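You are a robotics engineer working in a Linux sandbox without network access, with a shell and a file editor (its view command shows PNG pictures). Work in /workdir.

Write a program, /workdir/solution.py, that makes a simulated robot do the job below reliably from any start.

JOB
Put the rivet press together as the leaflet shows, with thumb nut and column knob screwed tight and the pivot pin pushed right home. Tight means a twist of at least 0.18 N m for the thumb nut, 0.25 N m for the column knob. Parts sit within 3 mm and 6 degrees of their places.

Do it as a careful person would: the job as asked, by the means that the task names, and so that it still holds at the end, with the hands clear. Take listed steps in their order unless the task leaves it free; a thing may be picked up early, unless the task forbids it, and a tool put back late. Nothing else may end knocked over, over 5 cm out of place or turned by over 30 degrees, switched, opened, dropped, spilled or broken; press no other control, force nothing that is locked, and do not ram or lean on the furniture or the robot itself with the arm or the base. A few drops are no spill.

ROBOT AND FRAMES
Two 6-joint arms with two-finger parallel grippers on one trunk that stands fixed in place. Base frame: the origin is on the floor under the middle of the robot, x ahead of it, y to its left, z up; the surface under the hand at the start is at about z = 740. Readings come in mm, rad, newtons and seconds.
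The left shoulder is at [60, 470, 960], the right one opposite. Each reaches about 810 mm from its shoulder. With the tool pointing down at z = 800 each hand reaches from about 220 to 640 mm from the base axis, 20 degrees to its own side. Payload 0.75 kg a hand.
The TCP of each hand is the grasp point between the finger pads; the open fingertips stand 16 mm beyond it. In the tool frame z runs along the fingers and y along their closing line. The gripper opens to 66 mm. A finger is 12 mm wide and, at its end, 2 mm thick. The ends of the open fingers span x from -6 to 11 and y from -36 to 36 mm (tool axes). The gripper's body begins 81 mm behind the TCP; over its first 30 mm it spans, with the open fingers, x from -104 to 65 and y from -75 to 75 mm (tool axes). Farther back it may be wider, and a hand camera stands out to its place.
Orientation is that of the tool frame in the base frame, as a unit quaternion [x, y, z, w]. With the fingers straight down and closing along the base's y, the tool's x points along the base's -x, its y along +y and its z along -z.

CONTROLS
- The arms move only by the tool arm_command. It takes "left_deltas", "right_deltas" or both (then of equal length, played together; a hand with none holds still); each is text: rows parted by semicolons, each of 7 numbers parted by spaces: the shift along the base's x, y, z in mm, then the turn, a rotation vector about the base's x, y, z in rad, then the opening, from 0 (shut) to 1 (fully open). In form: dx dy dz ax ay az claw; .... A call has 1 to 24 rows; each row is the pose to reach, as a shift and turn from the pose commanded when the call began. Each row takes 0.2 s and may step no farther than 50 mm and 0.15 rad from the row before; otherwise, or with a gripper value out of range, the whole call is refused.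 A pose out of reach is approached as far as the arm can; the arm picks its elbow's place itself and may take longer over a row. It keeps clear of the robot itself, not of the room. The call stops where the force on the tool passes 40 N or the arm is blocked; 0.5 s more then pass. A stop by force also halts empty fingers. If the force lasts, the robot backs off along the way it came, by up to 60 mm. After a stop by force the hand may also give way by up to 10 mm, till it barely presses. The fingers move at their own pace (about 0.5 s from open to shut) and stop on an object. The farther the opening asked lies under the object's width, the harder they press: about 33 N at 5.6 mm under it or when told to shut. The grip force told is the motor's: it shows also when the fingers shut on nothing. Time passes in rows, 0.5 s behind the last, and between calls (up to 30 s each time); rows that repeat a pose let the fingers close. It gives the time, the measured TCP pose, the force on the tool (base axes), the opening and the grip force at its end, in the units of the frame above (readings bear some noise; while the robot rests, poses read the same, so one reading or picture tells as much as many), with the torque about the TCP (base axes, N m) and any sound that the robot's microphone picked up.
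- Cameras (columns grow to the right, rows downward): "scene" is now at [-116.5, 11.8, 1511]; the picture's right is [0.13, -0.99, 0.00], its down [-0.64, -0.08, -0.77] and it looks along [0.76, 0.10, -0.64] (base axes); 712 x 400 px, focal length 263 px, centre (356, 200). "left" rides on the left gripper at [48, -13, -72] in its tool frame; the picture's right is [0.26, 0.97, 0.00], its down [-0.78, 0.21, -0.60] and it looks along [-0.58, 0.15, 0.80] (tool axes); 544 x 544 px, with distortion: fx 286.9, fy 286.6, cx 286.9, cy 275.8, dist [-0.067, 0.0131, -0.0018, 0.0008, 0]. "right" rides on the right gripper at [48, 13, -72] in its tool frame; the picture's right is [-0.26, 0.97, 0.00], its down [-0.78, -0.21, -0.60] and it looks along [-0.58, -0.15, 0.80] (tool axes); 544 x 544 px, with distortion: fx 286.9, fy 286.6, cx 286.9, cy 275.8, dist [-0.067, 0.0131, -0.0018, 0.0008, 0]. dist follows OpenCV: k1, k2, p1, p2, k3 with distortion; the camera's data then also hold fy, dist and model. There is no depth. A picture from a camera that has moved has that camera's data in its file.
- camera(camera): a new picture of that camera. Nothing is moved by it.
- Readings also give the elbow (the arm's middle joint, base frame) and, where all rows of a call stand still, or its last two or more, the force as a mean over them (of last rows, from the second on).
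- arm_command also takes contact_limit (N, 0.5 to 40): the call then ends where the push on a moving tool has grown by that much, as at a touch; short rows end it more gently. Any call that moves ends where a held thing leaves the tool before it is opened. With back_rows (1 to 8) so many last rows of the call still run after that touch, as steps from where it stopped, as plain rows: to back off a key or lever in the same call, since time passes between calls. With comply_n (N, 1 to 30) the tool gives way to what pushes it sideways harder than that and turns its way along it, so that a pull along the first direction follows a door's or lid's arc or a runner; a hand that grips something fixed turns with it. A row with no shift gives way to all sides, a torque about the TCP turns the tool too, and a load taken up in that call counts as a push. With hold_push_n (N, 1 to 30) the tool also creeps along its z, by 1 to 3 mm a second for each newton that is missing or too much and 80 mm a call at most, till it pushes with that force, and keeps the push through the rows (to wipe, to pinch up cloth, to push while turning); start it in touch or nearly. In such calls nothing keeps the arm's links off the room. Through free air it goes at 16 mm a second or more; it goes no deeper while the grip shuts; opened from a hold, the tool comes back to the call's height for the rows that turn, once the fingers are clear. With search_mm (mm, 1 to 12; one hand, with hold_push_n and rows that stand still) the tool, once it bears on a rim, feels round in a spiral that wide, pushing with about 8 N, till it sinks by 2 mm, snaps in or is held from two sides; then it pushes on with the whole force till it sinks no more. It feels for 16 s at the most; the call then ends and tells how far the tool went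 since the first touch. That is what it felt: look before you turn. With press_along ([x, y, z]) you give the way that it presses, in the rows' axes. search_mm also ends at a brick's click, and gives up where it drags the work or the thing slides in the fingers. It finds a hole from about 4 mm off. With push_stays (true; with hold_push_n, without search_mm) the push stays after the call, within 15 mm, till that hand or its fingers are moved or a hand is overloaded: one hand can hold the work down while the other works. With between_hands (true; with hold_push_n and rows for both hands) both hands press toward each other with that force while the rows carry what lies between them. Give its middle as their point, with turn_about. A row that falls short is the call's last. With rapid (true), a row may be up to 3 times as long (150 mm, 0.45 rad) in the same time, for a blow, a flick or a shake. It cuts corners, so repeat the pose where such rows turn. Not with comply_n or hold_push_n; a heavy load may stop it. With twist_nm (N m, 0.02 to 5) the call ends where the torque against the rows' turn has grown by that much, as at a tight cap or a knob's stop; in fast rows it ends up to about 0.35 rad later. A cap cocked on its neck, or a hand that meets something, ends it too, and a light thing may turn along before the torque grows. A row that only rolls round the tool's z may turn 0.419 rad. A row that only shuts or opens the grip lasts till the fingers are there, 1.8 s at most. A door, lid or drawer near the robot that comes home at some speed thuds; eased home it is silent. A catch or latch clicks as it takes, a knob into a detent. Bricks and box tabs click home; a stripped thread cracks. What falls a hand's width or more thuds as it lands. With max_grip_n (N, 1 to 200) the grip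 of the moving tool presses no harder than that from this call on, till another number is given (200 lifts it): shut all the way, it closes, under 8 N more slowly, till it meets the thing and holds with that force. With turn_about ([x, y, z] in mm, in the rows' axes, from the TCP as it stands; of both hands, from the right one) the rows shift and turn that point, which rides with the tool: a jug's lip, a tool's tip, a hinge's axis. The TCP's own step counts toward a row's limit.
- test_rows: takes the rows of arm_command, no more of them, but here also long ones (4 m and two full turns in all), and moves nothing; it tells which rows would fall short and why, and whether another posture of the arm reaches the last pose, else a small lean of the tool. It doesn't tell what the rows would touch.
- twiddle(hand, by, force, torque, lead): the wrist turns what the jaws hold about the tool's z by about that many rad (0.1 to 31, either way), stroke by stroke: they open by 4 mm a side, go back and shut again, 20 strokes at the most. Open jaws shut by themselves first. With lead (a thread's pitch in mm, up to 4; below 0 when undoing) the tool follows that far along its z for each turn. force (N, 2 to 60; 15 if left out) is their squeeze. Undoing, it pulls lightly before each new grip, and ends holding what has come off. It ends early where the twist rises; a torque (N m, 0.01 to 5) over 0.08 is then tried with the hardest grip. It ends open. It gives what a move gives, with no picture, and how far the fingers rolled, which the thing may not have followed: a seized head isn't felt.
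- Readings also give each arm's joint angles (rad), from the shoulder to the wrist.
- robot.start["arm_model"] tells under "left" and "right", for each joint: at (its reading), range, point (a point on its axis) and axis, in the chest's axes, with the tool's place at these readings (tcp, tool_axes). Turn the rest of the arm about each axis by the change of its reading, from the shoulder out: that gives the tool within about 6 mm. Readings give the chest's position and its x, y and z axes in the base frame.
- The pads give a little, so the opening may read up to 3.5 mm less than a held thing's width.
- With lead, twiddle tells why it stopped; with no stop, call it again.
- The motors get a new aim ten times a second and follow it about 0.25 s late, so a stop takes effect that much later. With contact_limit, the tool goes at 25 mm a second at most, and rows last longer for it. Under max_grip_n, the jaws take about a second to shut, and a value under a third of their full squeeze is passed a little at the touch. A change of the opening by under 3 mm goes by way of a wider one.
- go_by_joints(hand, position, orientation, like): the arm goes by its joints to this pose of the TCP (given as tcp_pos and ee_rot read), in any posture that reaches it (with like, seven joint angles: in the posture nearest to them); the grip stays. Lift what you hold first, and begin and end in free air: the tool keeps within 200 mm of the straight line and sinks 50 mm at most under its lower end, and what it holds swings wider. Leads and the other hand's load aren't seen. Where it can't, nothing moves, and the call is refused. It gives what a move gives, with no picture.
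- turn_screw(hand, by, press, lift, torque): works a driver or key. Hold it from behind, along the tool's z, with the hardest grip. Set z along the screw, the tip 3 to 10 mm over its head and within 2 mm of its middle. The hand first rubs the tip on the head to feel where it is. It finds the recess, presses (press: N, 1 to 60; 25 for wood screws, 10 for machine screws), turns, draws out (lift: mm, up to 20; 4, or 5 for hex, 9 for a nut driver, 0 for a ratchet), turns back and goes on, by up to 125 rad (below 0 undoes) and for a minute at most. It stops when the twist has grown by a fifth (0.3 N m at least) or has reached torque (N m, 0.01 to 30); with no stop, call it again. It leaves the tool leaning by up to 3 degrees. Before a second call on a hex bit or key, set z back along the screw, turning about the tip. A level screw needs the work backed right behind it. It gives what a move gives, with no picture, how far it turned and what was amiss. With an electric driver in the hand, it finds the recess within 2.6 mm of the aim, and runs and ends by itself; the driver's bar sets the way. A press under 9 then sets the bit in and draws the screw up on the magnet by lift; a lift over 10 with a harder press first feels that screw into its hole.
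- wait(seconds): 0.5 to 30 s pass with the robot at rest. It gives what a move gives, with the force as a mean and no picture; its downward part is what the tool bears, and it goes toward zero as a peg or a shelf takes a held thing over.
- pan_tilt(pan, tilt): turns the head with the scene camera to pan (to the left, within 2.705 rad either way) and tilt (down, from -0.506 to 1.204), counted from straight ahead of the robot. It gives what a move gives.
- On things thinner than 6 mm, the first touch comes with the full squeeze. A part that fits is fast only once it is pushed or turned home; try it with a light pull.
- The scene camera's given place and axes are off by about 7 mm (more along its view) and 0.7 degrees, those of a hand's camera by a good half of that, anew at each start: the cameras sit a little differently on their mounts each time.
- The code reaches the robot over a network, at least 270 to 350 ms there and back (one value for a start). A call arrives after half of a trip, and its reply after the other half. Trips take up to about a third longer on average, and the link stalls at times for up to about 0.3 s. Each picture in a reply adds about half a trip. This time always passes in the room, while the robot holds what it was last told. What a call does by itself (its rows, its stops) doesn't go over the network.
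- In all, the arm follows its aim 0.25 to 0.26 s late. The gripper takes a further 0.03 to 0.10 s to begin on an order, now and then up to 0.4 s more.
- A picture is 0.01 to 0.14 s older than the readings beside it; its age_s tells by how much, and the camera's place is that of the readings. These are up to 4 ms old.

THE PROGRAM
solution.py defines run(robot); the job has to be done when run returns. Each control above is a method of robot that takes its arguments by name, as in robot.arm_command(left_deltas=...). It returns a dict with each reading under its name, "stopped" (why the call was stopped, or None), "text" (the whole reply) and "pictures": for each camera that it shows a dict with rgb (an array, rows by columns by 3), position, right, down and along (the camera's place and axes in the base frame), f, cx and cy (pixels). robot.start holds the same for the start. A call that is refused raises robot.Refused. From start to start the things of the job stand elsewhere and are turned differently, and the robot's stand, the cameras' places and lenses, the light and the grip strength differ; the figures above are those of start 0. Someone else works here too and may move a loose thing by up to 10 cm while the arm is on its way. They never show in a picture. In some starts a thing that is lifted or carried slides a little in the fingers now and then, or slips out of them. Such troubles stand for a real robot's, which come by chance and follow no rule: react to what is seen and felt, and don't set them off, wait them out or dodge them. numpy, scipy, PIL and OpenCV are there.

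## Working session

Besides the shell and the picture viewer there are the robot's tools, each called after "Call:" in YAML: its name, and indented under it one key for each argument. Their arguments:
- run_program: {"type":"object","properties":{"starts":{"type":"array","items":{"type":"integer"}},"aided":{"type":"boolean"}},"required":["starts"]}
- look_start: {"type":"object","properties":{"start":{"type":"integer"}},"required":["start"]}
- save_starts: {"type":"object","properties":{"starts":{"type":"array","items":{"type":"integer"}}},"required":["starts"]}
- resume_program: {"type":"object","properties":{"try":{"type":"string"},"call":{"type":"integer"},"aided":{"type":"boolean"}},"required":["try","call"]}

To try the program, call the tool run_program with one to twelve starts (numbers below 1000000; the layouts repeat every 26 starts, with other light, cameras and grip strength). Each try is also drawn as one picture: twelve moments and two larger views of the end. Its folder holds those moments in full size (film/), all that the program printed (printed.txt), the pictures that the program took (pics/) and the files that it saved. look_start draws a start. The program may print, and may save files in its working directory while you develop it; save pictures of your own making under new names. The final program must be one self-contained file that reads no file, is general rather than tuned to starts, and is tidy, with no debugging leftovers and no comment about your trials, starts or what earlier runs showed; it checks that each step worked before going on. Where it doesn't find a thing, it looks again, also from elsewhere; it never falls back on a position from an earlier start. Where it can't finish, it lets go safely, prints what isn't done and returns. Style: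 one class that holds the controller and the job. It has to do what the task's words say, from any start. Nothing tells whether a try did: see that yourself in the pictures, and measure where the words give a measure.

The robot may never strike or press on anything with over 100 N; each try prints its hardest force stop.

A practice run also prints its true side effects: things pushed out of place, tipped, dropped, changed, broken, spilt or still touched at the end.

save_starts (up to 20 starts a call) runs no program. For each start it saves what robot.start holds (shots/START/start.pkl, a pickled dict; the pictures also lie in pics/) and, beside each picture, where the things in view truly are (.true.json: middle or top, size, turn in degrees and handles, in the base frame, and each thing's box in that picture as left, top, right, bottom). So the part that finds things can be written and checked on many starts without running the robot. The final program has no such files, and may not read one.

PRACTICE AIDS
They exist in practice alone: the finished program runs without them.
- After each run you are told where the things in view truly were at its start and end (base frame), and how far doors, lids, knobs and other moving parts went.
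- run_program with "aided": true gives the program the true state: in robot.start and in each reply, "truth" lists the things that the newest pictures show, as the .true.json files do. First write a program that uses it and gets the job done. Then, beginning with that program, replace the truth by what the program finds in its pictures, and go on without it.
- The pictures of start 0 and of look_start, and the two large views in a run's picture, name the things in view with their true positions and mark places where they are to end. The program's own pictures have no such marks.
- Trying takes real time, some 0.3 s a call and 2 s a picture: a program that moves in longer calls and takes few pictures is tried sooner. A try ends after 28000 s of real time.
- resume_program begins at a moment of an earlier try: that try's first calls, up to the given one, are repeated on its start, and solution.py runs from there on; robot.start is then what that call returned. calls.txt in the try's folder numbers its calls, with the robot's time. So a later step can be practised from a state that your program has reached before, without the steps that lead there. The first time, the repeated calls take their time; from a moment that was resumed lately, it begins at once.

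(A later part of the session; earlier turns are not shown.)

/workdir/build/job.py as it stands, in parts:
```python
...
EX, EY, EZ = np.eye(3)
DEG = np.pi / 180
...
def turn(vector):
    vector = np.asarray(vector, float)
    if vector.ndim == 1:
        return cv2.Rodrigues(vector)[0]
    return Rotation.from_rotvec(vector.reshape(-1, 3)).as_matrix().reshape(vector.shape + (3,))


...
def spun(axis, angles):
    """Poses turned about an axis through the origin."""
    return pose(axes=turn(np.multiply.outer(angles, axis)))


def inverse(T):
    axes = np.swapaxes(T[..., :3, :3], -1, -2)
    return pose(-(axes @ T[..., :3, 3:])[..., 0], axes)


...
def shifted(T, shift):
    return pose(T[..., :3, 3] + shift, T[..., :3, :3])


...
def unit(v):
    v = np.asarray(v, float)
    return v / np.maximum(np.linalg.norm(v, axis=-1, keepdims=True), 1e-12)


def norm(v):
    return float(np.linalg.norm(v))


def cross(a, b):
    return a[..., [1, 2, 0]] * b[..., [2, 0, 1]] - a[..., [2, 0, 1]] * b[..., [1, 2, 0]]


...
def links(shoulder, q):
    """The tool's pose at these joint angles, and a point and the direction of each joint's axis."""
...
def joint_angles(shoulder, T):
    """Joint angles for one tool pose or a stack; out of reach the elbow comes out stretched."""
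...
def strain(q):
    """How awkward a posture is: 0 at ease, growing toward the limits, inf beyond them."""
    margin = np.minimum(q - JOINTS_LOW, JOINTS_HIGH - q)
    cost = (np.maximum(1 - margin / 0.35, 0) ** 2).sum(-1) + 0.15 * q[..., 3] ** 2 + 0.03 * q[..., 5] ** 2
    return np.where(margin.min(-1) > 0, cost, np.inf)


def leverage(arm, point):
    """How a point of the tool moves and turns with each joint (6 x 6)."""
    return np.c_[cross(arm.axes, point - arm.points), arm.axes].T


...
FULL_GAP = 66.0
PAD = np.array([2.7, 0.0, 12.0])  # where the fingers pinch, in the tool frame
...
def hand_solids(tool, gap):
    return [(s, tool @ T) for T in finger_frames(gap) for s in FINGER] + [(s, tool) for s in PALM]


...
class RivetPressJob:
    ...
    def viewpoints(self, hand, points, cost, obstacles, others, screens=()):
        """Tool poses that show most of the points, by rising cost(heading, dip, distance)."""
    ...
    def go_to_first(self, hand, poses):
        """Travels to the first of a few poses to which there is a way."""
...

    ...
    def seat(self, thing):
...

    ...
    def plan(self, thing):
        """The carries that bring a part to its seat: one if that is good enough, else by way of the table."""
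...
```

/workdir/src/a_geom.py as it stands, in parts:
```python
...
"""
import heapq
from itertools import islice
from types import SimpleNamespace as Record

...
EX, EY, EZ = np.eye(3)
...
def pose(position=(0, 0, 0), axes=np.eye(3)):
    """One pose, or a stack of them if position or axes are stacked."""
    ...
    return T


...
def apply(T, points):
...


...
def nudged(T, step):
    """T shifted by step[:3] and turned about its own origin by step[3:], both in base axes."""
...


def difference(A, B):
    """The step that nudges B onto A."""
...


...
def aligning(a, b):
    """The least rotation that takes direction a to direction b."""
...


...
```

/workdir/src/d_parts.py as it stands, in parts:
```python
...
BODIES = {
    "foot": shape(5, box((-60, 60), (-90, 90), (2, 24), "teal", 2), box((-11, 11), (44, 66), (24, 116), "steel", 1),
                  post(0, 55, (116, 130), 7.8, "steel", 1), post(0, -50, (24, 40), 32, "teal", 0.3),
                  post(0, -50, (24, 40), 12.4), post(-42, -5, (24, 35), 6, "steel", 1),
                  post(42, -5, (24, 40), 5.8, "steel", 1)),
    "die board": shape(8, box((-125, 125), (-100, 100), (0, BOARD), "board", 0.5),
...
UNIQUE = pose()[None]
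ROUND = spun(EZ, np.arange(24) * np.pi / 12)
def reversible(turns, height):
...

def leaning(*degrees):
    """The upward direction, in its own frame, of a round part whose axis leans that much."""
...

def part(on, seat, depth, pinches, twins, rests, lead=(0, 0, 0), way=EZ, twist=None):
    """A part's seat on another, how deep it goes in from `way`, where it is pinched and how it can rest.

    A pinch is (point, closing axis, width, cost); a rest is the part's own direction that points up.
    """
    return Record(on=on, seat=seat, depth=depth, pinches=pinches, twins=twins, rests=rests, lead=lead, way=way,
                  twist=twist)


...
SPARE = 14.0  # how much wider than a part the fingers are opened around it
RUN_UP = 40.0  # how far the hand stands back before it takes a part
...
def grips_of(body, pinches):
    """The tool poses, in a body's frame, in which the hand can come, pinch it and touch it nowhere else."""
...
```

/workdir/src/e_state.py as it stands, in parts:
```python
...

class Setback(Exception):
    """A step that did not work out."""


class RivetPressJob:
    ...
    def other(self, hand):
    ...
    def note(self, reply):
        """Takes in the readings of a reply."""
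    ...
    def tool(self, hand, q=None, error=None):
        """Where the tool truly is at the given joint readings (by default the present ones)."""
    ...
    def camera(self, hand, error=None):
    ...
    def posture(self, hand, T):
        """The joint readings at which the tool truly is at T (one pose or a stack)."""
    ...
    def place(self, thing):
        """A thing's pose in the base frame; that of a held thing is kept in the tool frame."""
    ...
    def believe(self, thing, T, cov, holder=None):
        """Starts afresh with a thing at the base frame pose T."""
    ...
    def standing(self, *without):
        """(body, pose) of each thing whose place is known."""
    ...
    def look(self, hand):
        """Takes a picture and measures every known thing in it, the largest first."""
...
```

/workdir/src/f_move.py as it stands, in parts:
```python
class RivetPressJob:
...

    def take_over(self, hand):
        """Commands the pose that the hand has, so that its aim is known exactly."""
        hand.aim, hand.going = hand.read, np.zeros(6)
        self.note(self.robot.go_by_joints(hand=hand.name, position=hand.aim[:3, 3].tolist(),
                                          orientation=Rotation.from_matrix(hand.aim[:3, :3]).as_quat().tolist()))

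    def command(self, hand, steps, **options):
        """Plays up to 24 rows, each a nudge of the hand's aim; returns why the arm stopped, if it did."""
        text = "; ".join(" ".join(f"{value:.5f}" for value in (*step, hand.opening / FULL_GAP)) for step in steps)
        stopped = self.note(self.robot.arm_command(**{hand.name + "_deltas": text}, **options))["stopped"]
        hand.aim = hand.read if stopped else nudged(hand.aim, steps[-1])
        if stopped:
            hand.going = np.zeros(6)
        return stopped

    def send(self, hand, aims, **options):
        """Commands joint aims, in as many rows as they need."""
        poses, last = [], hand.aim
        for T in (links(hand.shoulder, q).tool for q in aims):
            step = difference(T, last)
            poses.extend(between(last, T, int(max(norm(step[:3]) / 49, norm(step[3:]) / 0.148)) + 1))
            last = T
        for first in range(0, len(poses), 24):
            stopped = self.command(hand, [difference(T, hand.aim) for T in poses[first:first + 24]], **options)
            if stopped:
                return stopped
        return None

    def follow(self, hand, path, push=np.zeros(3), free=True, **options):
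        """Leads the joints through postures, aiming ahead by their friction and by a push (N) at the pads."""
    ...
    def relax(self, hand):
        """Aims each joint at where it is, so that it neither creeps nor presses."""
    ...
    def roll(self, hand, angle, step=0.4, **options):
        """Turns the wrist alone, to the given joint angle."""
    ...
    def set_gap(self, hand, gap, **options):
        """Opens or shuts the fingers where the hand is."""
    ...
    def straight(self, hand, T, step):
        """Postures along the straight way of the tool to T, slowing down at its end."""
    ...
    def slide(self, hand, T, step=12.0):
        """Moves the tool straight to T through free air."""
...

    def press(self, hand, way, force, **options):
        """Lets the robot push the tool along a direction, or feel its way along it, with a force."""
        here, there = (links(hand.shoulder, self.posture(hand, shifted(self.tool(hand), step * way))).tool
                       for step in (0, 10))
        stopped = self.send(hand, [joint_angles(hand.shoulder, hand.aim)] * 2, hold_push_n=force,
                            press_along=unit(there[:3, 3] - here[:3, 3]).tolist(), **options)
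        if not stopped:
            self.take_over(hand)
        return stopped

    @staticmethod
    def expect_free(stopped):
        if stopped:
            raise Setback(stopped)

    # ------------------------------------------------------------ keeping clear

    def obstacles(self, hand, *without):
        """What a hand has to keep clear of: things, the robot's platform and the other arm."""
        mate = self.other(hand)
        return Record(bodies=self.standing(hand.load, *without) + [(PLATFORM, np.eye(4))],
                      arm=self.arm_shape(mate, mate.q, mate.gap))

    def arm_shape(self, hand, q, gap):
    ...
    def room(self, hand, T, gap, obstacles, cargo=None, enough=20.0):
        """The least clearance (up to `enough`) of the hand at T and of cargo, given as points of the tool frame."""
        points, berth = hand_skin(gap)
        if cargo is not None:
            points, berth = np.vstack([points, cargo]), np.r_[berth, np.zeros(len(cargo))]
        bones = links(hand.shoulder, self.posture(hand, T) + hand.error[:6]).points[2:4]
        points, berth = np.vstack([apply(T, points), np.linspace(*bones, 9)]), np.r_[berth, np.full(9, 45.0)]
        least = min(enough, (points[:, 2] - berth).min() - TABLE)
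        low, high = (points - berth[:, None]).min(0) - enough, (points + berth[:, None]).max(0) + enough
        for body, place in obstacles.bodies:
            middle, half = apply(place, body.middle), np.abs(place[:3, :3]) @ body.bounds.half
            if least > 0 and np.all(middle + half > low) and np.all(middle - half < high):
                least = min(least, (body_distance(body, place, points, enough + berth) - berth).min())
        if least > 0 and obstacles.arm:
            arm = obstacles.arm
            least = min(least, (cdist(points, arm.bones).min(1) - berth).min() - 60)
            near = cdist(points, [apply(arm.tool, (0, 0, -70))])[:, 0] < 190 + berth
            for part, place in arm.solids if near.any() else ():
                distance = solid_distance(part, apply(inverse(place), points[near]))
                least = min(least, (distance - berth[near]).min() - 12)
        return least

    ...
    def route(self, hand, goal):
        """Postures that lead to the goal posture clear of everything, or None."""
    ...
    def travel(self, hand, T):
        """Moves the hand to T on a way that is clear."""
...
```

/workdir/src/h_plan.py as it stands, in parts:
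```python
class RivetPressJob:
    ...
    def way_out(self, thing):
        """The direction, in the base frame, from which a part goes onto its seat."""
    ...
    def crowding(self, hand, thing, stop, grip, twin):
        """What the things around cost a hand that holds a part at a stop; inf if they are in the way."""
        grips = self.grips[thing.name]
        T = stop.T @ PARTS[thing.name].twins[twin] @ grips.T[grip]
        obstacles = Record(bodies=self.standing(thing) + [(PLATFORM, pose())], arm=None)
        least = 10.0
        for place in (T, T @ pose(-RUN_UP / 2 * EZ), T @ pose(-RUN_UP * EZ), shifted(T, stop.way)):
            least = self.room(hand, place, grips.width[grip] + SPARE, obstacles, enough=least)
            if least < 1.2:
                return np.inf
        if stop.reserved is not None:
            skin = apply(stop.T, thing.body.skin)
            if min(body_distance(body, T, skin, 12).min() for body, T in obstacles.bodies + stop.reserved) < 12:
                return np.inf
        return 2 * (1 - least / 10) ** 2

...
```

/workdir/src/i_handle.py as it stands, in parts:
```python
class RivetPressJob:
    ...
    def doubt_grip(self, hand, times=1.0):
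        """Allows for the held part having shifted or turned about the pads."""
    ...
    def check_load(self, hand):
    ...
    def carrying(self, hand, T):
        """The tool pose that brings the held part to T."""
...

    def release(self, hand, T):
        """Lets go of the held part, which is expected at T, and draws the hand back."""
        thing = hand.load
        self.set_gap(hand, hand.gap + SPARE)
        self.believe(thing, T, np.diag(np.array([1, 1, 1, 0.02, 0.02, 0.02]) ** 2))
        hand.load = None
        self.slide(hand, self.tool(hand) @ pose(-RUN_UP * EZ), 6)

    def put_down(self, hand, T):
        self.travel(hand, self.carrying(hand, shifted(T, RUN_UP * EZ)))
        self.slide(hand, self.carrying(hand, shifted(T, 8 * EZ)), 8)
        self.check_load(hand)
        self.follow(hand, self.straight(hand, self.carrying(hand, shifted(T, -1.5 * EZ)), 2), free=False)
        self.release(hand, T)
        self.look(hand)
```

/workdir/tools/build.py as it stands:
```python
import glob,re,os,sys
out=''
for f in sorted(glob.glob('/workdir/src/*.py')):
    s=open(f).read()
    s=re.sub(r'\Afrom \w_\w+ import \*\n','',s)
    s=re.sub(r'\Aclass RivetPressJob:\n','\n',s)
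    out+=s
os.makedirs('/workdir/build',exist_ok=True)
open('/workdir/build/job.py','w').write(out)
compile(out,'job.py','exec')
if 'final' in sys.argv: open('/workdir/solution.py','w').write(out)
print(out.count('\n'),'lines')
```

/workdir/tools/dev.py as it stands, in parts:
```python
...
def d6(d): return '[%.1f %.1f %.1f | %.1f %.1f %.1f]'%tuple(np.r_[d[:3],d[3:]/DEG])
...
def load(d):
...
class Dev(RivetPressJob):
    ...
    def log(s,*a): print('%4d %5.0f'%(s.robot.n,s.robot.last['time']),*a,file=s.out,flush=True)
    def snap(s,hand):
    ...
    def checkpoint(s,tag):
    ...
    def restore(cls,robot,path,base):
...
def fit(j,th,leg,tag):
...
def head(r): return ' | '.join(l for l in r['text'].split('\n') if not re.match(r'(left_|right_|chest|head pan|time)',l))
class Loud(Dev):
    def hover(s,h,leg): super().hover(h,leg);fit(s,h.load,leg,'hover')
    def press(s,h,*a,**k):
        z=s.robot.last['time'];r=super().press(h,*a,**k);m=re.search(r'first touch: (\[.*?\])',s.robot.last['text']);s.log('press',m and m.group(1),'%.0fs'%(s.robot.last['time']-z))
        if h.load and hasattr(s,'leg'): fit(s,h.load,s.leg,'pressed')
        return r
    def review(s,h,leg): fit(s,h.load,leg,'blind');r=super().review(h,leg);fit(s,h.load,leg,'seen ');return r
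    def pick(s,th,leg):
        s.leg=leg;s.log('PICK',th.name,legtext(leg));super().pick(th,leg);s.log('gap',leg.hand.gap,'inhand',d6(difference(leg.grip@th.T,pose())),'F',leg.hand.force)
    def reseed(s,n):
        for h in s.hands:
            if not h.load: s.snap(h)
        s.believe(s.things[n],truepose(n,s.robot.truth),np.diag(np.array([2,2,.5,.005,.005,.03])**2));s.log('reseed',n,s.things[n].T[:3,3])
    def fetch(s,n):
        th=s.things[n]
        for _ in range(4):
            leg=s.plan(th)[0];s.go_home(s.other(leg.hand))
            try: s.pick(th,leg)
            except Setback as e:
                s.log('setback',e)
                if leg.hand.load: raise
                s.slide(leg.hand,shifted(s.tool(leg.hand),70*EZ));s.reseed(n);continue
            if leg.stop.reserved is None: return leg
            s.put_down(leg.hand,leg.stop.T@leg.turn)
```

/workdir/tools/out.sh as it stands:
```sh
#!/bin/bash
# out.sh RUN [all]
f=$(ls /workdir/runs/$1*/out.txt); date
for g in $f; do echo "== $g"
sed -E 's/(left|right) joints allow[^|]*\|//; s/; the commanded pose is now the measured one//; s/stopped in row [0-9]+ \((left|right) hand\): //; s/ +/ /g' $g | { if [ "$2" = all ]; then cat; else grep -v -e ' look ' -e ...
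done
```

Call:
resume_program:
  try: "025_start10"
  call: 160

```text
start 10: the program ran to its end; ended at 382 s after 13 calls; force stops 0; side effects: none; picture: runs/026_start10/film.png
truly, at the start (base frame, mm): press foot middle [392.0, 72.0, 805.0], turned -117.0 degrees; brass die middle [408.0, 409.0, 754.0], turned 76.0 degrees; edge guide middle [383.0, 278.0, 756.0], turned -150.0 degrees; column spacer middle [467.0, 459.0, 781.0], turned -45.0 degrees; press head middle [607.0, 81.0, 784.0], turned -12.0 degrees; return spring middle [543.0, -99.0, 762.0], turned 127.0 degrees; press ram middle [496.0, -362.0, 785.0], turned -4.0 degrees; press lever middle [543.0, -245.0, 785.0], turned -90.0 degrees; pivot pin middle [478.0, -159.0, 765.0], turned 156.0 degrees; thumb nut middle [512.0, 250.0, 767.0], turned 138.0 degrees; column knob middle [569.0, 365.0, 764.0], turned 52.0 degrees; die board middle [554.0, 352.0, 750.0], turned -91.0 degrees; ram board middle [543.0, -170.0, 759.0], turned -90.0 degrees; leaflet middle [802.0, 151.0, 873.0], turned -89.0 degrees
truly, at the end (base frame, mm): press foot middle [392.0, 72.0, 805.0], turned -117.0 degrees; brass die middle [347.0, 95.0, 780.0], turned 34.0 degrees; edge guide middle [385.0, 76.0, 780.0], turned -116.0 degrees; column spacer middle [467.0, 459.0, 781.0], turned -45.0 degrees; press head middle [607.0, 81.0, 784.0], turned -12.0 degrees; return spring middle [543.0, -99.0, 762.0], turned 127.0 degrees; press ram middle [496.0, -362.0, 785.0], turned -4.0 degrees; press lever middle [543.0, -245.0, 785.0], turned -90.0 degrees; pivot pin middle [478.0, -159.0, 765.0], turned 156.0 degrees; thumb nut middle [369.0, 37.0, 790.0], turned 2.0 degrees; column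 knob middle [569.0, 365.0, 764.0], turned 52.0 degrees; ram board middle [543.0, -170.0, 759.0], turned -90.0 degrees; die board middle [554.0, 352.0, 750.0], turned -91.0 degrees; leaflet middle [802.0, 151.0, 873.0], turned -89.0 degrees
```

```bash
cd /workdir; tools/out.sh 026
```

```text
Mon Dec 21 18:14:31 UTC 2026
== /workdir/runs/026_start10/out.txt
 0 360 sag [ 1.2 -27. -5.5 -1.9 -2.8 4.5] fr [ 2.2 18.2 7. 1.7 4.9 2. ]
 0 360 start [370.4 35.3 816.7] aim-q-sag [-1.2 27. 5.5 1.9 2.8 -4.5]
 1 362 open [370.3 35.4 816.6] aim-q-sag [-0.7 26.1 6.9 0.5 0.6 4.7]
 1 362 go sag [370.8 34.8 816.6] aim-q-sag [-0.5 0.3 -0.5 1.1 4.6 1.2]
 2 364 roll [370.6 34.8 816.6] aim-q-sag [ -0.3 -0.5 1.1 1.2 2.1 -19.3]
 3 367 dz 25 [370.6 35.2 839.5] aim-q-sag [ -0.4 -21.2 -8.7 1. 7.8 -3.6]
 4 369 dz -15 [370.6 33.9 826.3] aim-q-sag [ 0.5 22.8 4.8 1.6 0.6 0.2]
 5 370 dz 0 [370.5 34.2 825.5] aim-q-sag [-0.2 22.8 1.9 -0.1 3.5 -0. ]
 6 372 dz 15 [370.5 34.4 839. ] aim-q-sag [ -0.2 -18.1 -12.5 0.7 12.4 -0.3]
 6 372 go read [369.8 35.2 836.3] aim-q-sag [-0.9 22.9 3.7 1.6 2.7 -5.6]
 7 375 roll [369.2 36.1 834.1] aim-q-sag [ -1.4 20.8 -0.1 3. 4.4 -17.3]
 8 377 dz 25 [369.2 35.5 857.6] aim-q-sag [ -0.4 -26.1 2.5 4. -1.9 -4.9]
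 9 379 dz -15 [369.2 34.2 843.7] aim-q-sag [ 0.1 23.9 0.4 2.9 6.8 -0.4]
 10 380 dz 0 [369.1 34.5 843.2] aim-q-sag [ 0.2 22.3 1.5 -0.9 4.5 0.4]
 11 382 dz 15 [368.9 35.2 856.4] aim-q-sag [ -0.8 -19. -11.8 1.5 8.8 -3. ]
```

```bash
cd /workdir
python3 - <<'E'
s=open('src/f_move.py').read()
old=s[s.index('    def take_over('):s.index('    def send(')]
new='''    def take_over(self, hand):
        """Commands the hand to stay where it is, so that its aim is known exactly."""
        hand.aim, hand.going = links(hand.shoulder, hand.q + hand.sag).tool, np.zeros(6)
        with suppress(self.robot.Refused):
            self.note(self.robot.go_by_joints(hand=hand.name, position=hand.aim[:3, 3].tolist(),
                                              orientation=Rotation.from_matrix(hand.aim[:3, :3]).as_quat().tolist()))

    def command(self, hand, steps, **options):
        """Plays up to 24 rows, each a nudge of the hand's aim; returns why the arm stopped, if it did."""
        text = "; ".join(" ".join(f"{value:.5f}" for value in (*step, hand.opening / FULL_GAP)) for step in steps)
        stopped = self.note(self.robot.arm_command(**{hand.name + "_deltas": text}, **options))["stopped"]
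        hand.aim = nudged(hand.aim, steps[-1])
        if stopped:
            self.take_over(hand)
        return stopped

'''
s=s.replace(old,new)
open('src/f_move.py','w').write(s)
s=open('src/a_geom.py').read()
s=s.replace('import heapq\n','import heapq\nfrom contextlib import suppress\n')
open('src/a_geom.py','w').write(s)
E
python3 tools/build.py
cat > solution.py <<'E'
import sys;sys.path[:0]=['/workdir/tools']
from dev import *
def run(robot):
    j=Loud.restore(robot,'/workdir/runs/025_start10/cp_snug.pkl',160)
    try:
        th=j.things['thumb nut'];leg=j.leg;h=leg.hand;m=j.other(h);j.note(robot.start);h.opening=0;j.take_over(h)
        def axis(): return apply(j.tool(h),np.r_[-h.error[6:8],PAD[2]])-apply(j.seat(th),(0,0,30))
        def tq(tag): j.log('   ',tag,'q6 %.2f lag %.4f'%(h.q[5],joint_angles(h.shoulder,h.aim)[5]-h.q[5]),'tw %.2f'%h.twist,'F',h.force,'gap',h.gap,'ax',axis())
        def truth(): j.snap(m);t=j.robot.truth['thumb nut'];j.log('truth',t['foot_top_z'],t['yaw'],t['tilt'])
        def centre(height):
            T=j.tool(h);T=pose(apply(j.seat(th),(0,0,30+height)),aligning(T[:3,2],-EZ)@T[:3,:3])@pose(np.r_[h.error[6:8],-PAD[2]])
            j.follow(h,j.straight(h,T,2),free=False);j.relax(h);j.log('centre',d6(difference(j.tool(h),T)))
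        j.set_gap(h,37);j.roll(h,0);centre(0);j.set_gap(h,0);tq('shut');truth()
        for a in np.arange(1,11)*.08: j.roll(h,a,.04);tq('tighten')
        truth()
        j.set_gap(h,37);j.roll(h,0);j.set_gap(h,0)
        for tw in(.2,.25,.3): j.roll(h,h.q[5]+.5,.04,twist_nm=tw);tq('tw%.2f'%tw);j.set_gap(h,37);j.relax(h);j.set_gap(h,0)
        truth()
        a0=h.q[5]
        for a in np.arange(1,9)*.03: j.roll(h,a0-a,.05);tq('loosen')
        truth()
    except Exception: j.log(traceback.format_exc())
E
```

```text
1330 lines
```

Call:
resume_program:
  try: "025_start10"
  call: 160
  aided: true

```text
start 10: the program ran to its end; ended at 420 s after 46 calls; force stops 0; side effects: press nut is still touched; picture: runs/027_start10/film.png
truly, at the start (base frame, mm): press foot middle [392.0, 72.0, 805.0], turned -117.0 degrees; brass die middle [408.0, 409.0, 754.0], turned 76.0 degrees; edge guide middle [383.0, 278.0, 756.0], turned -150.0 degrees; column spacer middle [467.0, 459.0, 781.0], turned -45.0 degrees; press head middle [607.0, 81.0, 784.0], turned -12.0 degrees; return spring middle [543.0, -99.0, 762.0], turned 127.0 degrees; press ram middle [496.0, -362.0, 785.0], turned -4.0 degrees; press lever middle [543.0, -245.0, 785.0], turned -90.0 degrees; pivot pin middle [478.0, -159.0, 765.0], turned 156.0 degrees; thumb nut middle [512.0, 250.0, 767.0], turned 138.0 degrees; column knob middle [569.0, 365.0, 764.0], turned 52.0 degrees; die board middle [554.0, 352.0, 750.0], turned -91.0 degrees; ram board middle [543.0, -170.0, 759.0], turned -90.0 degrees; leaflet middle [802.0, 151.0, 873.0], turned -89.0 degrees
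truly, at the end (base frame, mm): press foot middle [392.0, 72.0, 805.0], turned -117.0 degrees; brass die middle [347.0, 95.0, 780.0], turned 34.0 degrees; edge guide middle [385.0, 76.0, 780.0], turned -116.0 degrees; column spacer middle [467.0, 459.0, 781.0], turned -45.0 degrees; press head middle [607.0, 81.0, 784.0], turned -12.0 degrees; return spring middle [543.0, -99.0, 762.0], turned 127.0 degrees; press ram middle [496.0, -362.0, 785.0], turned -4.0 degrees; press lever middle [543.0, -245.0, 785.0], turned -90.0 degrees; pivot pin middle [478.0, -159.0, 765.0], turned 156.0 degrees; thumb nut middle [369.0, 37.0, 790.0], turned -13.0 degrees; column knob middle [569.0, 365.0, 764.0], turned 52.0 degrees; ram board middle [543.0, -170.0, 759.0], turned -90.0 degrees; die board middle [554.0, 352.0, 750.0], turned -91.0 degrees; leaflet middle [802.0, 151.0, 873.0], turned -89.0 degrees
```

```bash
cd /workdir; tools/out.sh 027
```

```text
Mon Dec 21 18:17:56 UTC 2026
== /workdir/runs/027_start10/out.txt
 5 367 centre [0.1 0.1 1.0 | -0.1 0.1 -0.3]
 6 369 shut q6 0.01 lag -0.0007 tw 0.02 F [ 0.2 -0.3 0.2] gap 25.8 ax [ 0.5 -1.4 0.9]
 7 369 truth [772.0, 808.0] 2.0 0
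 8 371 tighten q6 0.07 lag 0.0148 tw 0.13 F [ 2.4 -2.7 0. ] gap 25.8 ax [ 0.5 -1.4 0.9]
 9 372 tighten q6 0.15 lag 0.0140 tw 0.17 F [ 0.6 -2.4 0.1] gap 25.9 ax [ 0.4 -1.5 1. ]
 10 374 tighten q6 0.22 lag 0.0226 tw 0.23 F [-0.2 -1.7 -0.3] gap 25.9 ax [ 0.3 -1.5 1. ]
 11 375 tighten q6 0.30 lag 0.0202 tw 0.25 F [ 1.8 -5.6 3.6] gap 25.9 ax [ 0.4 -1.8 0.8]
 12 377 tighten q6 0.38 lag 0.0180 tw 0.18 F [ 2.6 -2.5 0.6] gap 25.9 ax [ 0.1 -1.7 0.7]
 13 378 tighten q6 0.47 lag 0.0132 tw 0.08 F [ 1.1 -3.8 1.3] gap 25.3 ax [ 0.2 -1.8 0.8]
 14 380 tighten q6 0.55 lag 0.0079 tw 0.08 F [ 1.8 -5.5 3.1] gap 25.1 ax [ 0. -1.7 0.7]
 15 381 tighten q6 0.62 lag 0.0184 tw 0.21 F [ 0. 1.4 -1.5] gap 25.0 ax [-0.2 -0.8 0.9]
 16 382 tighten q6 0.70 lag 0.0248 tw 0.40 F [ 0.4 -1.3 0.2] gap 25.1 ax [-0.1 -0.8 0.9]
 17 384 tighten q6 0.77 lag 0.0325 tw 0.43 F [-0.8 -1.1 0.2] gap 25.6 ax [-0.2 -0.8 0.8]
 18 384 truth [772.0, 808.0] -19.0 0
 23 392 STOP the torque grew by the amount asked
 23 392 tw0.20 q6 0.20 lag 0.0053 tw 0.05 F [ 0.9 -1.9 1. ] gap 25.2 ax [ 0.3 -1.1 1.3]
 28 399 STOP the torque grew by the amount asked
 28 399 tw0.25 q6 0.24 lag 0.0045 tw 0.18 F [-0.1 -0.3 -0.4] gap 25.4 ax [ 0.6 -2.2 1.2]
 33 405 STOP the torque grew by the amount asked
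 33 405 tw0.30 q6 0.26 lag 0.0090 tw 0.06 F [-0.3 0.1 0.5] gap 25.3 ax [ 1. -3.6 1.5]
 37 409 truth [772.0, 808.0] -20.0 0
 38 411 loosen q6 0.25 lag -0.0103 tw -0.02 F [ 1.7 -2.8 4.3] gap 25.2 ax [ 1.8 -4.3 1.8]
 39 412 loosen q6 0.22 lag -0.0105 tw -0.10 F [ 0.2 -1.7 -0.2] gap 25.1 ax [ 1.7 -4.1 1.7]
 40 413 loosen q6 0.20 lag -0.0218 tw -0.27 F [ 2.1 -1.3 -0.8] gap 25.1 ax [ 1.8 -4.1 1.7]
 41 414 loosen q6 0.17 lag -0.0258 tw -0.30 F [ 1.8 -1.5 0.6] gap 25.1 ax [ 1.9 -4.1 1.7]
 42 416 loosen q6 0.15 lag -0.0296 tw -0.36 F [ 1.3 -0.9 0.3] gap 25.2 ax [ 1.9 -4. 1.7]
 43 417 loosen q6 0.12 lag -0.0301 tw -0.33 F [ 1.7 -1.6 0.7] gap 25.2 ax [ 2.1 -3.9 1.7]
 44 418 loosen q6 0.09 lag -0.0310 tw -0.28 F [ 2.6 -2.4 0. ] gap 25.2 ax [ 2.2 -3.8 1.7]
 45 419 loosen q6 0.06 lag -0.0287 tw -0.27 F [ 3.3 -3.2 0.6] gap 25.2 ax [ 2.3 -3.8 1.7]
 46 419 truth [772.0, 808.0] -14.0 0
```

```bash
cd /workdir
python3 - <<'E'
s=open('src/f_move.py').read()
s=s.replace('''                      arm=self.arm_shape(mate, mate.q, mate.gap))''','''                      arms=[self.arm_shape(mate, mate.q, mate.gap)])''')
s=s.replace('''        if least > 0 and obstacles.arm:
            arm = obstacles.arm
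''','''        for arm in obstacles.arms if least > 0 else ():
''')
a=s.index('    def press(');b=s.index('    @staticmethod')
s=s[:a]+s[b:]
s=s.replace('''    @staticmethod
    def expect_free''','''    def bear(self, hand, T, push=np.zeros(3), step=2.5):
        """Moves the tool straight toward T while it may be in touch with something."""
        return self.follow(hand, self.straight(hand, T, step), push, free=False)

    @staticmethod
    def expect_free''')
open('src/f_move.py','w').write(s)
s=open('src/h_plan.py').read()
s=s.replace('arm=None','arms=[]')
open('src/h_plan.py','w').write(s)
s=open('src/i_handle.py').read()
s=s.replace("self.follow(hand, self.straight(hand, self.carrying(hand, shifted(T, -1.5 * EZ)), 2), free=False)","self.bear(hand, self.carrying(hand, shifted(T, -1.5 * EZ)))")
s=s.replace('''    def release(self, hand, T):
        """Lets go of the held part, which is expected at T, and draws the hand back."""
        thing = hand.load
        self.set_gap(hand, hand.gap + SPARE)
        self.believe(thing, T, np.diag(np.array([1, 1, 1, 0.02, 0.02, 0.02]) ** 2))
        hand.load = None
        self.slide(hand, self.tool(hand) @ pose(-RUN_UP * EZ), 6)
''','''    def let_go(self, hand, T, spare=SPARE):
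        """Opens the fingers around the held part, which is expected at T."""
        self.relax(hand)
        self.set_gap(hand, hand.gap + spare)
        self.believe(hand.load, T, np.diag(np.array([1, 1, 1.5, 0.02, 0.02, 0.02]) ** 2))
        hand.load = None

    def draw_back(self, hand):
        self.slide(hand, self.tool(hand) @ pose(-RUN_UP * EZ), 6)
''').replace('''        self.release(hand, T)
''','''        self.let_go(hand, T)
        self.draw_back(hand)
''')
open('src/i_handle.py','w').write(s)

s=open('src/d_parts.py').read()
a=s.index('def part(');b=s.index('SPARE = ')
s=s[:a]+'''def part(on, seat, rims, pinches, twins, rests, lead=(0, 0, 0), way=EZ, pitch=None, twist=None):
    """A part's seat on another, the heights along `way` at which it meets a rim, its pinches and its rests.

    A pinch is (point, closing axis, width, cost); a rest is the part's own direction that points up.
    """
    return Record(on=on, seat=seat, rims=rims, depth=rims[0], pinches=pinches, twins=twins, rests=rests, lead=lead,
                  way=way, pitch=pitch, twist=twist)


# The parts in the order of the leaflet.
PARTS = {
    "die": part("foot", pose((0, -50, 26)), [14], [((0, 0, 22.5), EX, 22, 0), ((0, 0, 5), EX, 11.6, 1)], ROUND,
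                leaning(0, 90, 180)),
    "guide": part("foot", pose((0, -8, 24)), [16, 11],
                  [((0, -11, 22), EY, 6, 0.8), ((0, -11, 22), EX, 44, 0), ((0, -11, 7), EX, 44, 1.5)],
                  UNIQUE, [EZ, EY, -EY], lead=(42, 3, 0)),
    "thumb nut": part("foot", pose((42, -5, 32)), [8], [((0, 0, 30), EX, 26.5, 0), ((0, 0, 12), EX, 14, 1)], ROUND,
                      leaning(0, 75, 90, 180), pitch=1.0, twist=0.18),
    "spacer": part("foot", pose((0, 55, 24)), [92], [((0, 0, 48), EX, 36, 0), ((0, 0, 34), EX, 36, 0.2)],
                   reversible(ROUND[::6], 64), [EZ, EX]),
    "head": part("foot", pose((0, 2.5, 88)), [28], [((0, -7, 52), EX, 32, 0), ((0, -15.3, 48), EY, 32.8, 1)],
                 UNIQUE, [EZ, EX, -EX], lead=(0, 52.5, 0)),
    "knob": part("foot", pose((0, 55, 120)), [10], [((0, 0, 22), EX, 37.3, 0)], ROUND, leaning(0, 75, 90, 180),
                 pitch=1.25, twist=0.25),
    "spring": part("head", pose((0, -52.5, 32)), [3], [((0, 0, 17), EX, 21, 0)], reversible(ROUND, 26.5),
                   leaning(0, 90)),
    "ram": part("head", pose((0, -52.5, -19)), [77, 42], [((0, 0, 85), EX, 24.5, 0), ((0, 0, 62), EX, 13.8, 0.5)],
                ROUND, leaning(0, 86, 180)),
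    "lever": part("head", pose((0, -86.3, 63.3)), [24], [((0, 30, 18), EX, 13.6, 0)], UNIQUE, [EZ, EX, -EX],
                  lead=(0, 71, 0)),
    "pin": part("head", pose((-22, -15.3, 75.3), turn(EY * np.pi / 2)), [38, 29, 14], [((0, 0, 47), EX, 17.4, 0)],
                ROUND, leaning(90, 83, 180), way=EX),
}
'''+s[b:]
open('src/d_parts.py','w').write(s)
E
cat > src/j_mount.py <<'E'
class RivetPressJob:
    # ------------------------------------------------------------ mounting

    def station(self, hand, leg, height):
        """The tool pose that holds the part at a height over its seat."""
        thing = hand.load
        return self.carrying(hand, shifted(self.seat(thing) @ leg.turn, height * self.way_out(thing)))

    def misfit(self, thing, leg):
        """Height of a part's leading end over its seat, its sideways miss there and its turn from it."""
        seat, T, way = self.seat(thing) @ leg.turn, self.place(thing), self.way_out(thing)
        lead = apply(inverse(leg.turn), PARTS[thing.name].lead)
        off = apply(T, lead) - apply(seat, lead)
        return float(off @ way), off - (off @ way) * way, difference(T, seat)[3:]

    def watch(self, hand, points, poses):
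        """Brings the other camera to where it sees the points from the side and leaves this hand its poses."""
        mate, sight = self.other(hand), unit(points.mean(0) - self.camera(hand)[:3, 3])

        def cost(heading, dip, distance):
            ray = np.stack([np.cos(heading) * np.cos(dip), np.sin(heading) * np.cos(dip), -np.sin(dip)], -1)
            return 1.5 * (ray @ sight) ** 2 + 1.5 * (dip - 0.3) ** 2 + distance / 120

        obstacles = self.obstacles(mate)
        obstacles.arms += [self.arm_shape(hand, self.posture(hand, T), hand.gap + SPARE) for T in poses]
        self.go_to_first(mate, self.viewpoints(mate, points, cost, obstacles, self.standing(),
                                               hand_solids(self.tool(hand), hand.gap)))

    def hover(self, hand, leg):
        """Holds the part a little over where it goes in, with the other camera on it."""
        thing, part = hand.load, PARTS[hand.load.name]
        self.travel(hand, self.station(hand, leg, part.depth + 25))
        self.slide(hand, self.station(hand, leg, part.depth + 12), 4)
        seated = self.station(hand, leg, 0)
        poses = [seated, seated @ pose(-RUN_UP * EZ)] + list(seated @ ROUND[::3] if part.twist else ())
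        near = thing.body.point[cdist(thing.body.point, [apply(inverse(leg.turn), part.lead)])[:, 0] < 32]
        self.watch(hand, apply(self.place(thing), near[::len(near) // 40 + 1]), poses)

    def review(self, hand, leg, doubt=0.7):
        """Looks at the held part with both cameras; returns its height over its seat."""
        self.doubt_grip(hand, doubt)
        self.check_load(hand)
        self.look(self.other(hand))
        return self.misfit(hand.load, leg)[0]

    def rub(self, hand, T, way, force=3.5):
        """Presses the tool at T against a direction and scans a few mm across it with the wrist alone."""
        q = self.posture(hand, T)
        arm = links(hand.shoulder, q)
        wrist = leverage(arm, apply(arm.tool, PAD))[:3, 3:5]
        side = unit(cross(way, wrist[:, 1]))
        scan = [2.5 * np.sin(SCAN), 2 * np.sin(4 * SCAN)]
        path = np.tile(q, (len(SCAN), 1))
        path[:, 3:5] += np.linalg.solve([side, cross(side, way)] @ wrist, scan).T
        self.follow(hand, path, -force * way, free=False)

    def swing(self, hand, T, pivot, way, force=3.5):
        """Presses the tool at T against a direction and swings it a little about a pivot."""
        poses = pose(pivot) @ spun(way, 2.5 * DEG * np.sin(SCAN)) @ pose(-pivot) @ T
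        self.follow(hand, self.posture(hand, poses), -force * way, free=False)

    def pass_rim(self, hand, leg, rim):
        """Works the held part past the rim at that height; tells whether it went."""
        thing, part, way = hand.load, PARTS[hand.load.name], self.way_out(hand.load)
        self.bear(hand, self.station(hand, leg, min(rim + 2, self.misfit(thing, leg)[0])), step=3)
        if thing.name == "guide" and rim < part.depth:
            self.swing(hand, self.station(hand, leg, rim), apply(self.seat(thing), part.lead), way)
        else:
            self.rub(hand, self.station(hand, leg, rim), way)
        height = self.review(hand, leg)
        return height < rim - (0.8 if part.twist else 1.5) and norm(self.misfit(thing, leg)[1]) < 2.5

    def push_home(self, hand, leg):
        self.bear(hand, self.station(hand, leg, 0), -3 * self.way_out(hand.load), step=4)
        return self.review(hand, leg) < 2

    # ------------------------------------------------------------ screwing

    def centre_on(self, hand, thing, T):
        """Sets the wrist's axis on that of a round part at T, with the pads at its pinch."""
        tool = self.tool(hand)
        pinch = pose(apply(T, PARTS[thing.name].pinches[0][0]), aligning(tool[:3, 2], -T[:3, 2]) @ tool[:3, :3])
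        self.bear(hand, pinch @ pose(np.r_[hand.error[6:8], -PAD[2]]), step=2)
        self.relax(hand)

    def catch_thread(self, hand, leg):
        """Turns the held part back and then on; tells whether it then holds against a light pull."""
        thing, way = hand.load, self.way_out(hand.load)
        before = self.misfit(thing, leg)[0]
        self.roll(hand, -STROKE)
        self.roll(hand, STROKE)
        self.bear(hand, shifted(self.tool(hand), 2 * way), 4 * way)
        return self.review(hand, leg) < before + 1

    def screw_down(self, hand, thing, leg):
        """Runs a part down its thread, stroke by stroke, and tightens it."""
        part, width = PARTS[thing.name], hand.gap
        height = self.misfit(thing, leg)[0]
        self.let_go(hand, shifted(self.seat(thing), height * EZ), 10)
        for stroke in range(14):
            T = shifted(self.seat(thing), max(height - 0.5, 0) * EZ)
            if norm(apply(inverse(T) @ self.tool(hand), np.r_[-hand.error[6:8], PAD[2]]) - part.pinches[0][0]) > 2:
                self.centre_on(hand, thing, T)
            self.expect_free(self.roll(hand, -STROKE))
            self.set_gap(hand, 0)
            if abs(hand.gap - width) > 2.5:
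                raise Setback("the fingers lost it")
            stopped = self.roll(hand, STROKE, twist_nm=0.1)
            self.set_gap(hand, width + 10)
            height -= (hand.q[5] + STROKE) / (2 * np.pi) * part.pitch
            if stopped and height < 2 and self.tighten(hand, thing, width):
                self.believe(thing, self.seat(thing), np.diag(np.array([1, 1, 1.5, 0.02, 0.02, 0.02]) ** 2))
                return
        raise Setback("it does not come tight")

    def tighten(self, hand, thing, width):
        """Turns a part that has come down slowly on; tells whether the twist grew well over what is asked."""
        self.roll(hand, 0)
        self.centre_on(hand, thing, self.seat(thing))
        self.set_gap(hand, 0)
        stopped = self.roll(hand, 1.4, 0.06, twist_nm=1.5 * PARTS[thing.name].twist)
        self.set_gap(hand, width + 10)
        return "torque" in (stopped or "")
E
python3 - <<'E'
s=open('/workdir/src/e_state.py').read()
s=s.replace('''

class Setback''','''SCAN = 2 * np.pi * np.minimum(np.arange(24) / 22, 1)  # phases of one to and fro that ends at rest
STROKE = 2.7  # how far the wrist rolls either way when screwing


class Setback''',1)
open('/workdir/src/e_state.py','w').write(s)
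s=open('/workdir/tools/dev.py').read()
a=s.index("class Loud");b=s.index("    def pick(s,th,leg):")
s=s[:a]+'''class Loud(Dev):
    def review(s,h,leg,*a):
        b=s.misfit(h.load,leg);r=super().review(h,leg,*a);t=s.robot.truth.get(h.load.name);fit(s,h.load,leg,'(%.1f %s) true %s'%(b[0],b[1],t and (t['foot_top_z'][0],t['tilt'])));return r
    def pass_rim(s,h,leg,rim): r=super().pass_rim(h,leg,rim);s.log('rim',rim,r);return r
    def watch(s,h,*a): t=time.time();super().watch(h,*a);m=s.other(h);s.log('watch from',s.camera(m)[:3,3]-a[0].mean(0),'%.1fs'%(time.time()-t))
'''+s[b:]
open('/workdir/tools/dev.py','w').write(s)
E
python3 tools/build.py
cat > solution.py <<'E'
import sys;sys.path[:0]=['/workdir/tools']
from dev import *
def run(robot):
    j=Loud.restore(robot,'/workdir/runs/025_start10/cp_snug.pkl',160)
    try:
        th=j.things['thumb nut'];leg=j.leg;h=leg.hand;m=j.other(h);j.note(robot.start);h.opening=0;j.take_over(h)
        j.grips={name: grips_of(BODIES[name], part.pinches) for name, part in PARTS.items()}
        j.set_gap(h,36);j.log('tight',j.tighten(h,th,25.5));j.believe(th,j.seat(th),np.diag([1,1,1,1e-4,1e-4,1e-4]));j.draw_back(h);j.look(m)
        for n in('spacer','head','knob'):
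            th=j.things[n];leg=j.fetch(n);h=leg.hand;part=PARTS[n]
            j.hover(h,leg);j.review(h,leg,.3);j.checkpoint(n)
            for k in range(3):
                if j.pass_rim(h,leg,part.depth): break
                j.bear(h,j.station(h,leg,part.depth+8));j.review(h,leg,.3)
            else: return
            if part.twist:
                j.log('thread',j.catch_thread(h,leg));j.screw_down(h,th,leg)
            else:
                j.log('home',j.push_home(h,leg));j.let_go(h,j.seat(th)@leg.turn)
            j.draw_back(h);j.look(h);j.look(j.other(h));fit(j,th,leg,'done');j.checkpoint(n+'_done')
    except Exception: j.log(traceback.format_exc())
E
```

```text
1392 lines
```

Call:
resume_program:
  try: "025_start10"
  call: 160
  aided: true

```text
start 10: the program ran to its end; ended at 388 s after 13 calls; force stops 0; side effects: none; picture: runs/028_start10/film.png
truly, at the start (base frame, mm): press foot middle [392.0, 72.0, 805.0], turned -117.0 degrees; brass die middle [408.0, 409.0, 754.0], turned 76.0 degrees; edge guide middle [383.0, 278.0, 756.0], turned -150.0 degrees; column spacer middle [467.0, 459.0, 781.0], turned -45.0 degrees; press head middle [607.0, 81.0, 784.0], turned -12.0 degrees; return spring middle [543.0, -99.0, 762.0], turned 127.0 degrees; press ram middle [496.0, -362.0, 785.0], turned -4.0 degrees; press lever middle [543.0, -245.0, 785.0], turned -90.0 degrees; pivot pin middle [478.0, -159.0, 765.0], turned 156.0 degrees; thumb nut middle [512.0, 250.0, 767.0], turned 138.0 degrees; column knob middle [569.0, 365.0, 764.0], turned 52.0 degrees; die board middle [554.0, 352.0, 750.0], turned -91.0 degrees; ram board middle [543.0, -170.0, 759.0], turned -90.0 degrees; leaflet middle [802.0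, 151.0, 873.0], turned -89.0 degrees
truly, at the end (base frame, mm): press foot middle [392.0, 72.0, 805.0], turned -117.0 degrees; brass die middle [347.0, 95.0, 780.0], turned 34.0 degrees; edge guide middle [385.0, 76.0, 780.0], turned -116.0 degrees; column spacer middle [467.0, 459.0, 781.0], turned -45.0 degrees; press head middle [607.0, 81.0, 784.0], turned -12.0 degrees; press ram middle [496.0, -362.0, 785.0], turned -4.0 degrees; press lever middle [543.0, -245.0, 785.0], turned -90.0 degrees; pivot pin middle [478.0, -159.0, 765.0], turned 156.0 degrees; thumb nut middle [369.0, 37.0, 790.0], turned -16.0 degrees; column knob middle [569.0, 365.0, 764.0], turned 52.0 degrees; ram board middle [543.0, -170.0, 759.0], turned -90.0 degrees; die board middle [554.0, 352.0, 750.0], turned -91.0 degrees; leaflet middle [802.0, 151.0, 873.0], turned -89.0 degrees
```

```bash
cd /workdir; tools/out.sh 028
```

```text
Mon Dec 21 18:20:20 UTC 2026
== /workdir/runs/028_start10/out.txt
 8 376 STOP the torque grew by the amount asked
 9 377 tight True
 13 388 PICK spacer l w36 ->(441,47) up0 tilt10
 13 388 setback there is no clear way for the left hand
 13 388 Traceback (most recent call last):
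 File "solution.py", line 10, in run
 th=j.things[n];leg=j.fetch(n);h=leg.hand;part=PARTS[n]
 ~~~~~~~^^^
 File "/workdir/tools/dev.py", line 126, in fetch
 try: s.pick(th,leg)
 ~~~~~~^^^^^^^^
 File "/workdir/tools/dev.py", line 117, in pick
 s.leg=leg;s.log('PICK',th.name,legtext(leg));super().pick(th,leg);s.log('gap',leg.hand.gap,'inhand',d6(difference(leg.grip@th.T,pose())),'F',leg.hand.force)
 ~~~~~~~~~~~~^^^^^^^^
 File "/workdir/build/job.py", line 1221, in pick
 self.travel(hand, thing.T @ leg.grip @ pose(-RUN_UP * EZ))
 ~~~~~~~~~~~^^^^^^^^^^^^^^^^^^^^^^^^^^^^^^^^^^^^^^^^^^^^^^^
 File "/workdir/build/job.py", line 1052, in travel
 raise Setback("there is no clear way for the " + hand.name + " hand")
job.Setback: there is no clear way for the left hand
```

```bash
cd /workdir; cat >> tools/dev.py <<'E'
def cold(path,cls=RivetPressJob):
    s=cls.__new__(cls);s.__dict__.update(pickle.load(open(glob.glob('/workdir/runs/'+path)[0],'rb')))
    for n,t in s.things.items(): t.body=BODIES[n]
    s.grips={name: grips_of(BODIES[name], part.pinches) for name, part in PARTS.items()}
    return s
E
cat > /tmp/d1.py <<'E'
import sys;sys.path[:0]=['/workdir/tools']
from dev import *
j=cold('025*/cp_snug.pkl');j.note([r for n,k,r in load('runs/028_start10') if 'time' in r][-1])
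th=j.things['spacer'];leg=j.plan(th)[0];h=leg.hand;h.opening=50
T=th.T@leg.twin@leg.grip@pose(-RUN_UP*EZ);goal=j.posture(h,T);ob=j.obstacles(h)
print(h.q/DEG,goal/DEG,strain(goal),[j.room(h,j.tool(h,q),50,ob) for q in (h.q,goal)])
for t in np.linspace(0,1,12): q=h.q+t*(goal-h.q);print(j.tool(h,q)[:3,3],j.room(h,j.tool(h,q),50,ob))
print(j.tool(j.hands[1])[:3,3])
E
python3 /tmp/d1.py
```

```text
[-55.6  42.3  63.6   3.   73.7  39.3] [  1.7  15.9 111.8  -7.2  46.5  55.1] 0.03010280543568263 [np.float64(18.472847965233047), np.float64(19.415582032609535)]
[371.3  31.7 855.8] 18.472847965233047
[401.7  66.8 856.2] 4.623030428345477
[427.9 104.3 856.4] 20.0
[449.7 143.7 856.4] 20.0
[467.  184.5 856.2] 20.0
[479.7 226.2 855.8] 20.0
[487.7 268.2 855.3] 20.0
[491.2 310.  854.5] 20.0
[490.2 351.1 853.4] 20.0
[484.9 390.9 852.2] 20.0
[475.6 429.  850.7] 20.0
[462.4 465.  848.9] 19.415582032609535
[ 329.9 -398.1 1033.2]
```

```bash
cd /workdir; cat >> /tmp/d1.py <<'E'
print(j.route(h,goal))
L=load('runs/028_start10')
for n,k,r in L[-5:]: print(n,list(k),r.get('left_tcp_pos'),r.get('right_tcp_pos'))
d=pickle.load(open(sorted(glob.glob('runs/028*/views/*'))[-1],'rb'));print({k:T[:3,3] for k,T in d['things'].items()})
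E
python3 /tmp/d1.py | tail -8; tools/out.sh 028 all | head -5
```

```text
[ 329.9 -398.1 1033.2]
[array([-1. ,  0.7,  1.1,  0.1,  1.3,  0.7]), array([-1. ,  0.7,  1. ,  0.1,  1.4,  0.7]), array([ 0. ,  0.2,  1.9, -0.1,  1. ,  0.9]), array([ 0. ,  0.3,  2. , -0.1,  0.8,  1. ])]
arm_command ['left_deltas'] [370.4, 33.3, 817.6] [443.8, -109.1, 864.7]
arm_command ['left_deltas'] [370.9, 33.4, 856.0] [443.7, -109.1, 864.7]
camera ['camera'] None None
arm_command ['right_deltas'] [371.7, 32.7, 859.1] [336.1, -387.4, 1033.1]
arm_command ['right_deltas'] [371.3, 33.2, 859.9] [328.4, -398.0, 1034.7]
{'foot': array([391.9,  71.6, 738.7]), 'die board': array([554.8, 353.1, 739.3]), 'ram board': array([ 543.4, -170.6,  739.7]), 'die': array([346.8,  94.7, 764.9]), 'guide': array([384.5,  75.6, 763.1]), 'thumb nut': array([368.4,  35.7, 771.2]), 'spacer': array([467. , 460.4, 749.2]), 'head': array([608.2,  80.9, 739.5]), 'knob': array([568.6, 365.9, 749.6]), 'spring': array([543.6, -99.6, 749.5]), 'ram': array([ 496.3, -363.1,  740.2]), 'lever': array([ 543.2, -246.2,  748.6]), 'pin': array([ 478.2, -132.6,  765.5])}
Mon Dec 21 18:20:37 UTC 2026
== /workdir/runs/028_start10/out.txt
 8 376 STOP the torque grew by the amount asked
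 9 377 tight True
 11 380 look r [0.0 -0.1 -0.1 | 0.1 0.0 0.0] foot:0.66/0.8 guide:0.74/2.8 thumbn:0.74/1.0 die:0.75/1.4
```

```bash
cd /workdir; sed -i 's/j.set_gap(h,36);j.log/h.load=None;j.set_gap(h,36);j.log/; s/    except Exception: j.log(traceback.format_exc())/    except Exception: j.log(traceback.format_exc());j.checkpoint("fail")/' solution.py
```

```text
(no output)
```

Call:
resume_program:
  try: "025_start10"
  call: 160
  aided: true

```text
start 10: the program ran to its end; ended at 464 s after 49 calls; force stops 0; side effects: press head is still touched; picture: runs/029_start10/film.png
truly, at the start (base frame, mm): press foot middle [392.0, 72.0, 805.0], turned -117.0 degrees; brass die middle [408.0, 409.0, 754.0], turned 76.0 degrees; edge guide middle [383.0, 278.0, 756.0], turned -150.0 degrees; column spacer middle [467.0, 459.0, 781.0], turned -45.0 degrees; press head middle [607.0, 81.0, 784.0], turned -12.0 degrees; return spring middle [543.0, -99.0, 762.0], turned 127.0 degrees; press ram middle [496.0, -362.0, 785.0], turned -4.0 degrees; press lever middle [543.0, -245.0, 785.0], turned -90.0 degrees; pivot pin middle [478.0, -159.0, 765.0], turned 156.0 degrees; thumb nut middle [512.0, 250.0, 767.0], turned 138.0 degrees; column knob middle [569.0, 365.0, 764.0], turned 52.0 degrees; die board middle [554.0, 352.0, 750.0], turned -91.0 degrees; ram board middle [543.0, -170.0, 759.0], turned -90.0 degrees; leaflet middle [802.0, 151.0, 873.0], turned -89.0 degrees
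truly, at the end (base frame, mm): press foot middle [392.0, 72.0, 805.0], turned -117.0 degrees; brass die middle [347.0, 95.0, 780.0], turned 34.0 degrees; edge guide middle [385.0, 76.0, 780.0], turned -116.0 degrees; column spacer middle [441.0, 48.0, 796.0], turned -27.0 degrees; press head middle [591.0, 97.0, 791.0], turned -10.0 degrees; return spring middle [543.0, -99.0, 762.0], turned 127.0 degrees; press ram middle [496.0, -362.0, 785.0], turned -4.0 degrees; press lever middle [543.0, -245.0, 785.0], turned -90.0 degrees; pivot pin middle [478.0, -159.0, 765.0], turned 156.0 degrees; thumb nut middle [369.0, 37.0, 790.0], turned -16.0 degrees; column knob middle [569.0, 365.0, 764.0], turned 52.0 degrees; leaflet middle [802.0, 151.0, 873.0], turned -89.0 degrees; ram board middle [543.0, -170.0, 759.0], turned -90.0 degrees; die board middle [554.0, 352.0, 750.0], turned -91.0 degrees
```

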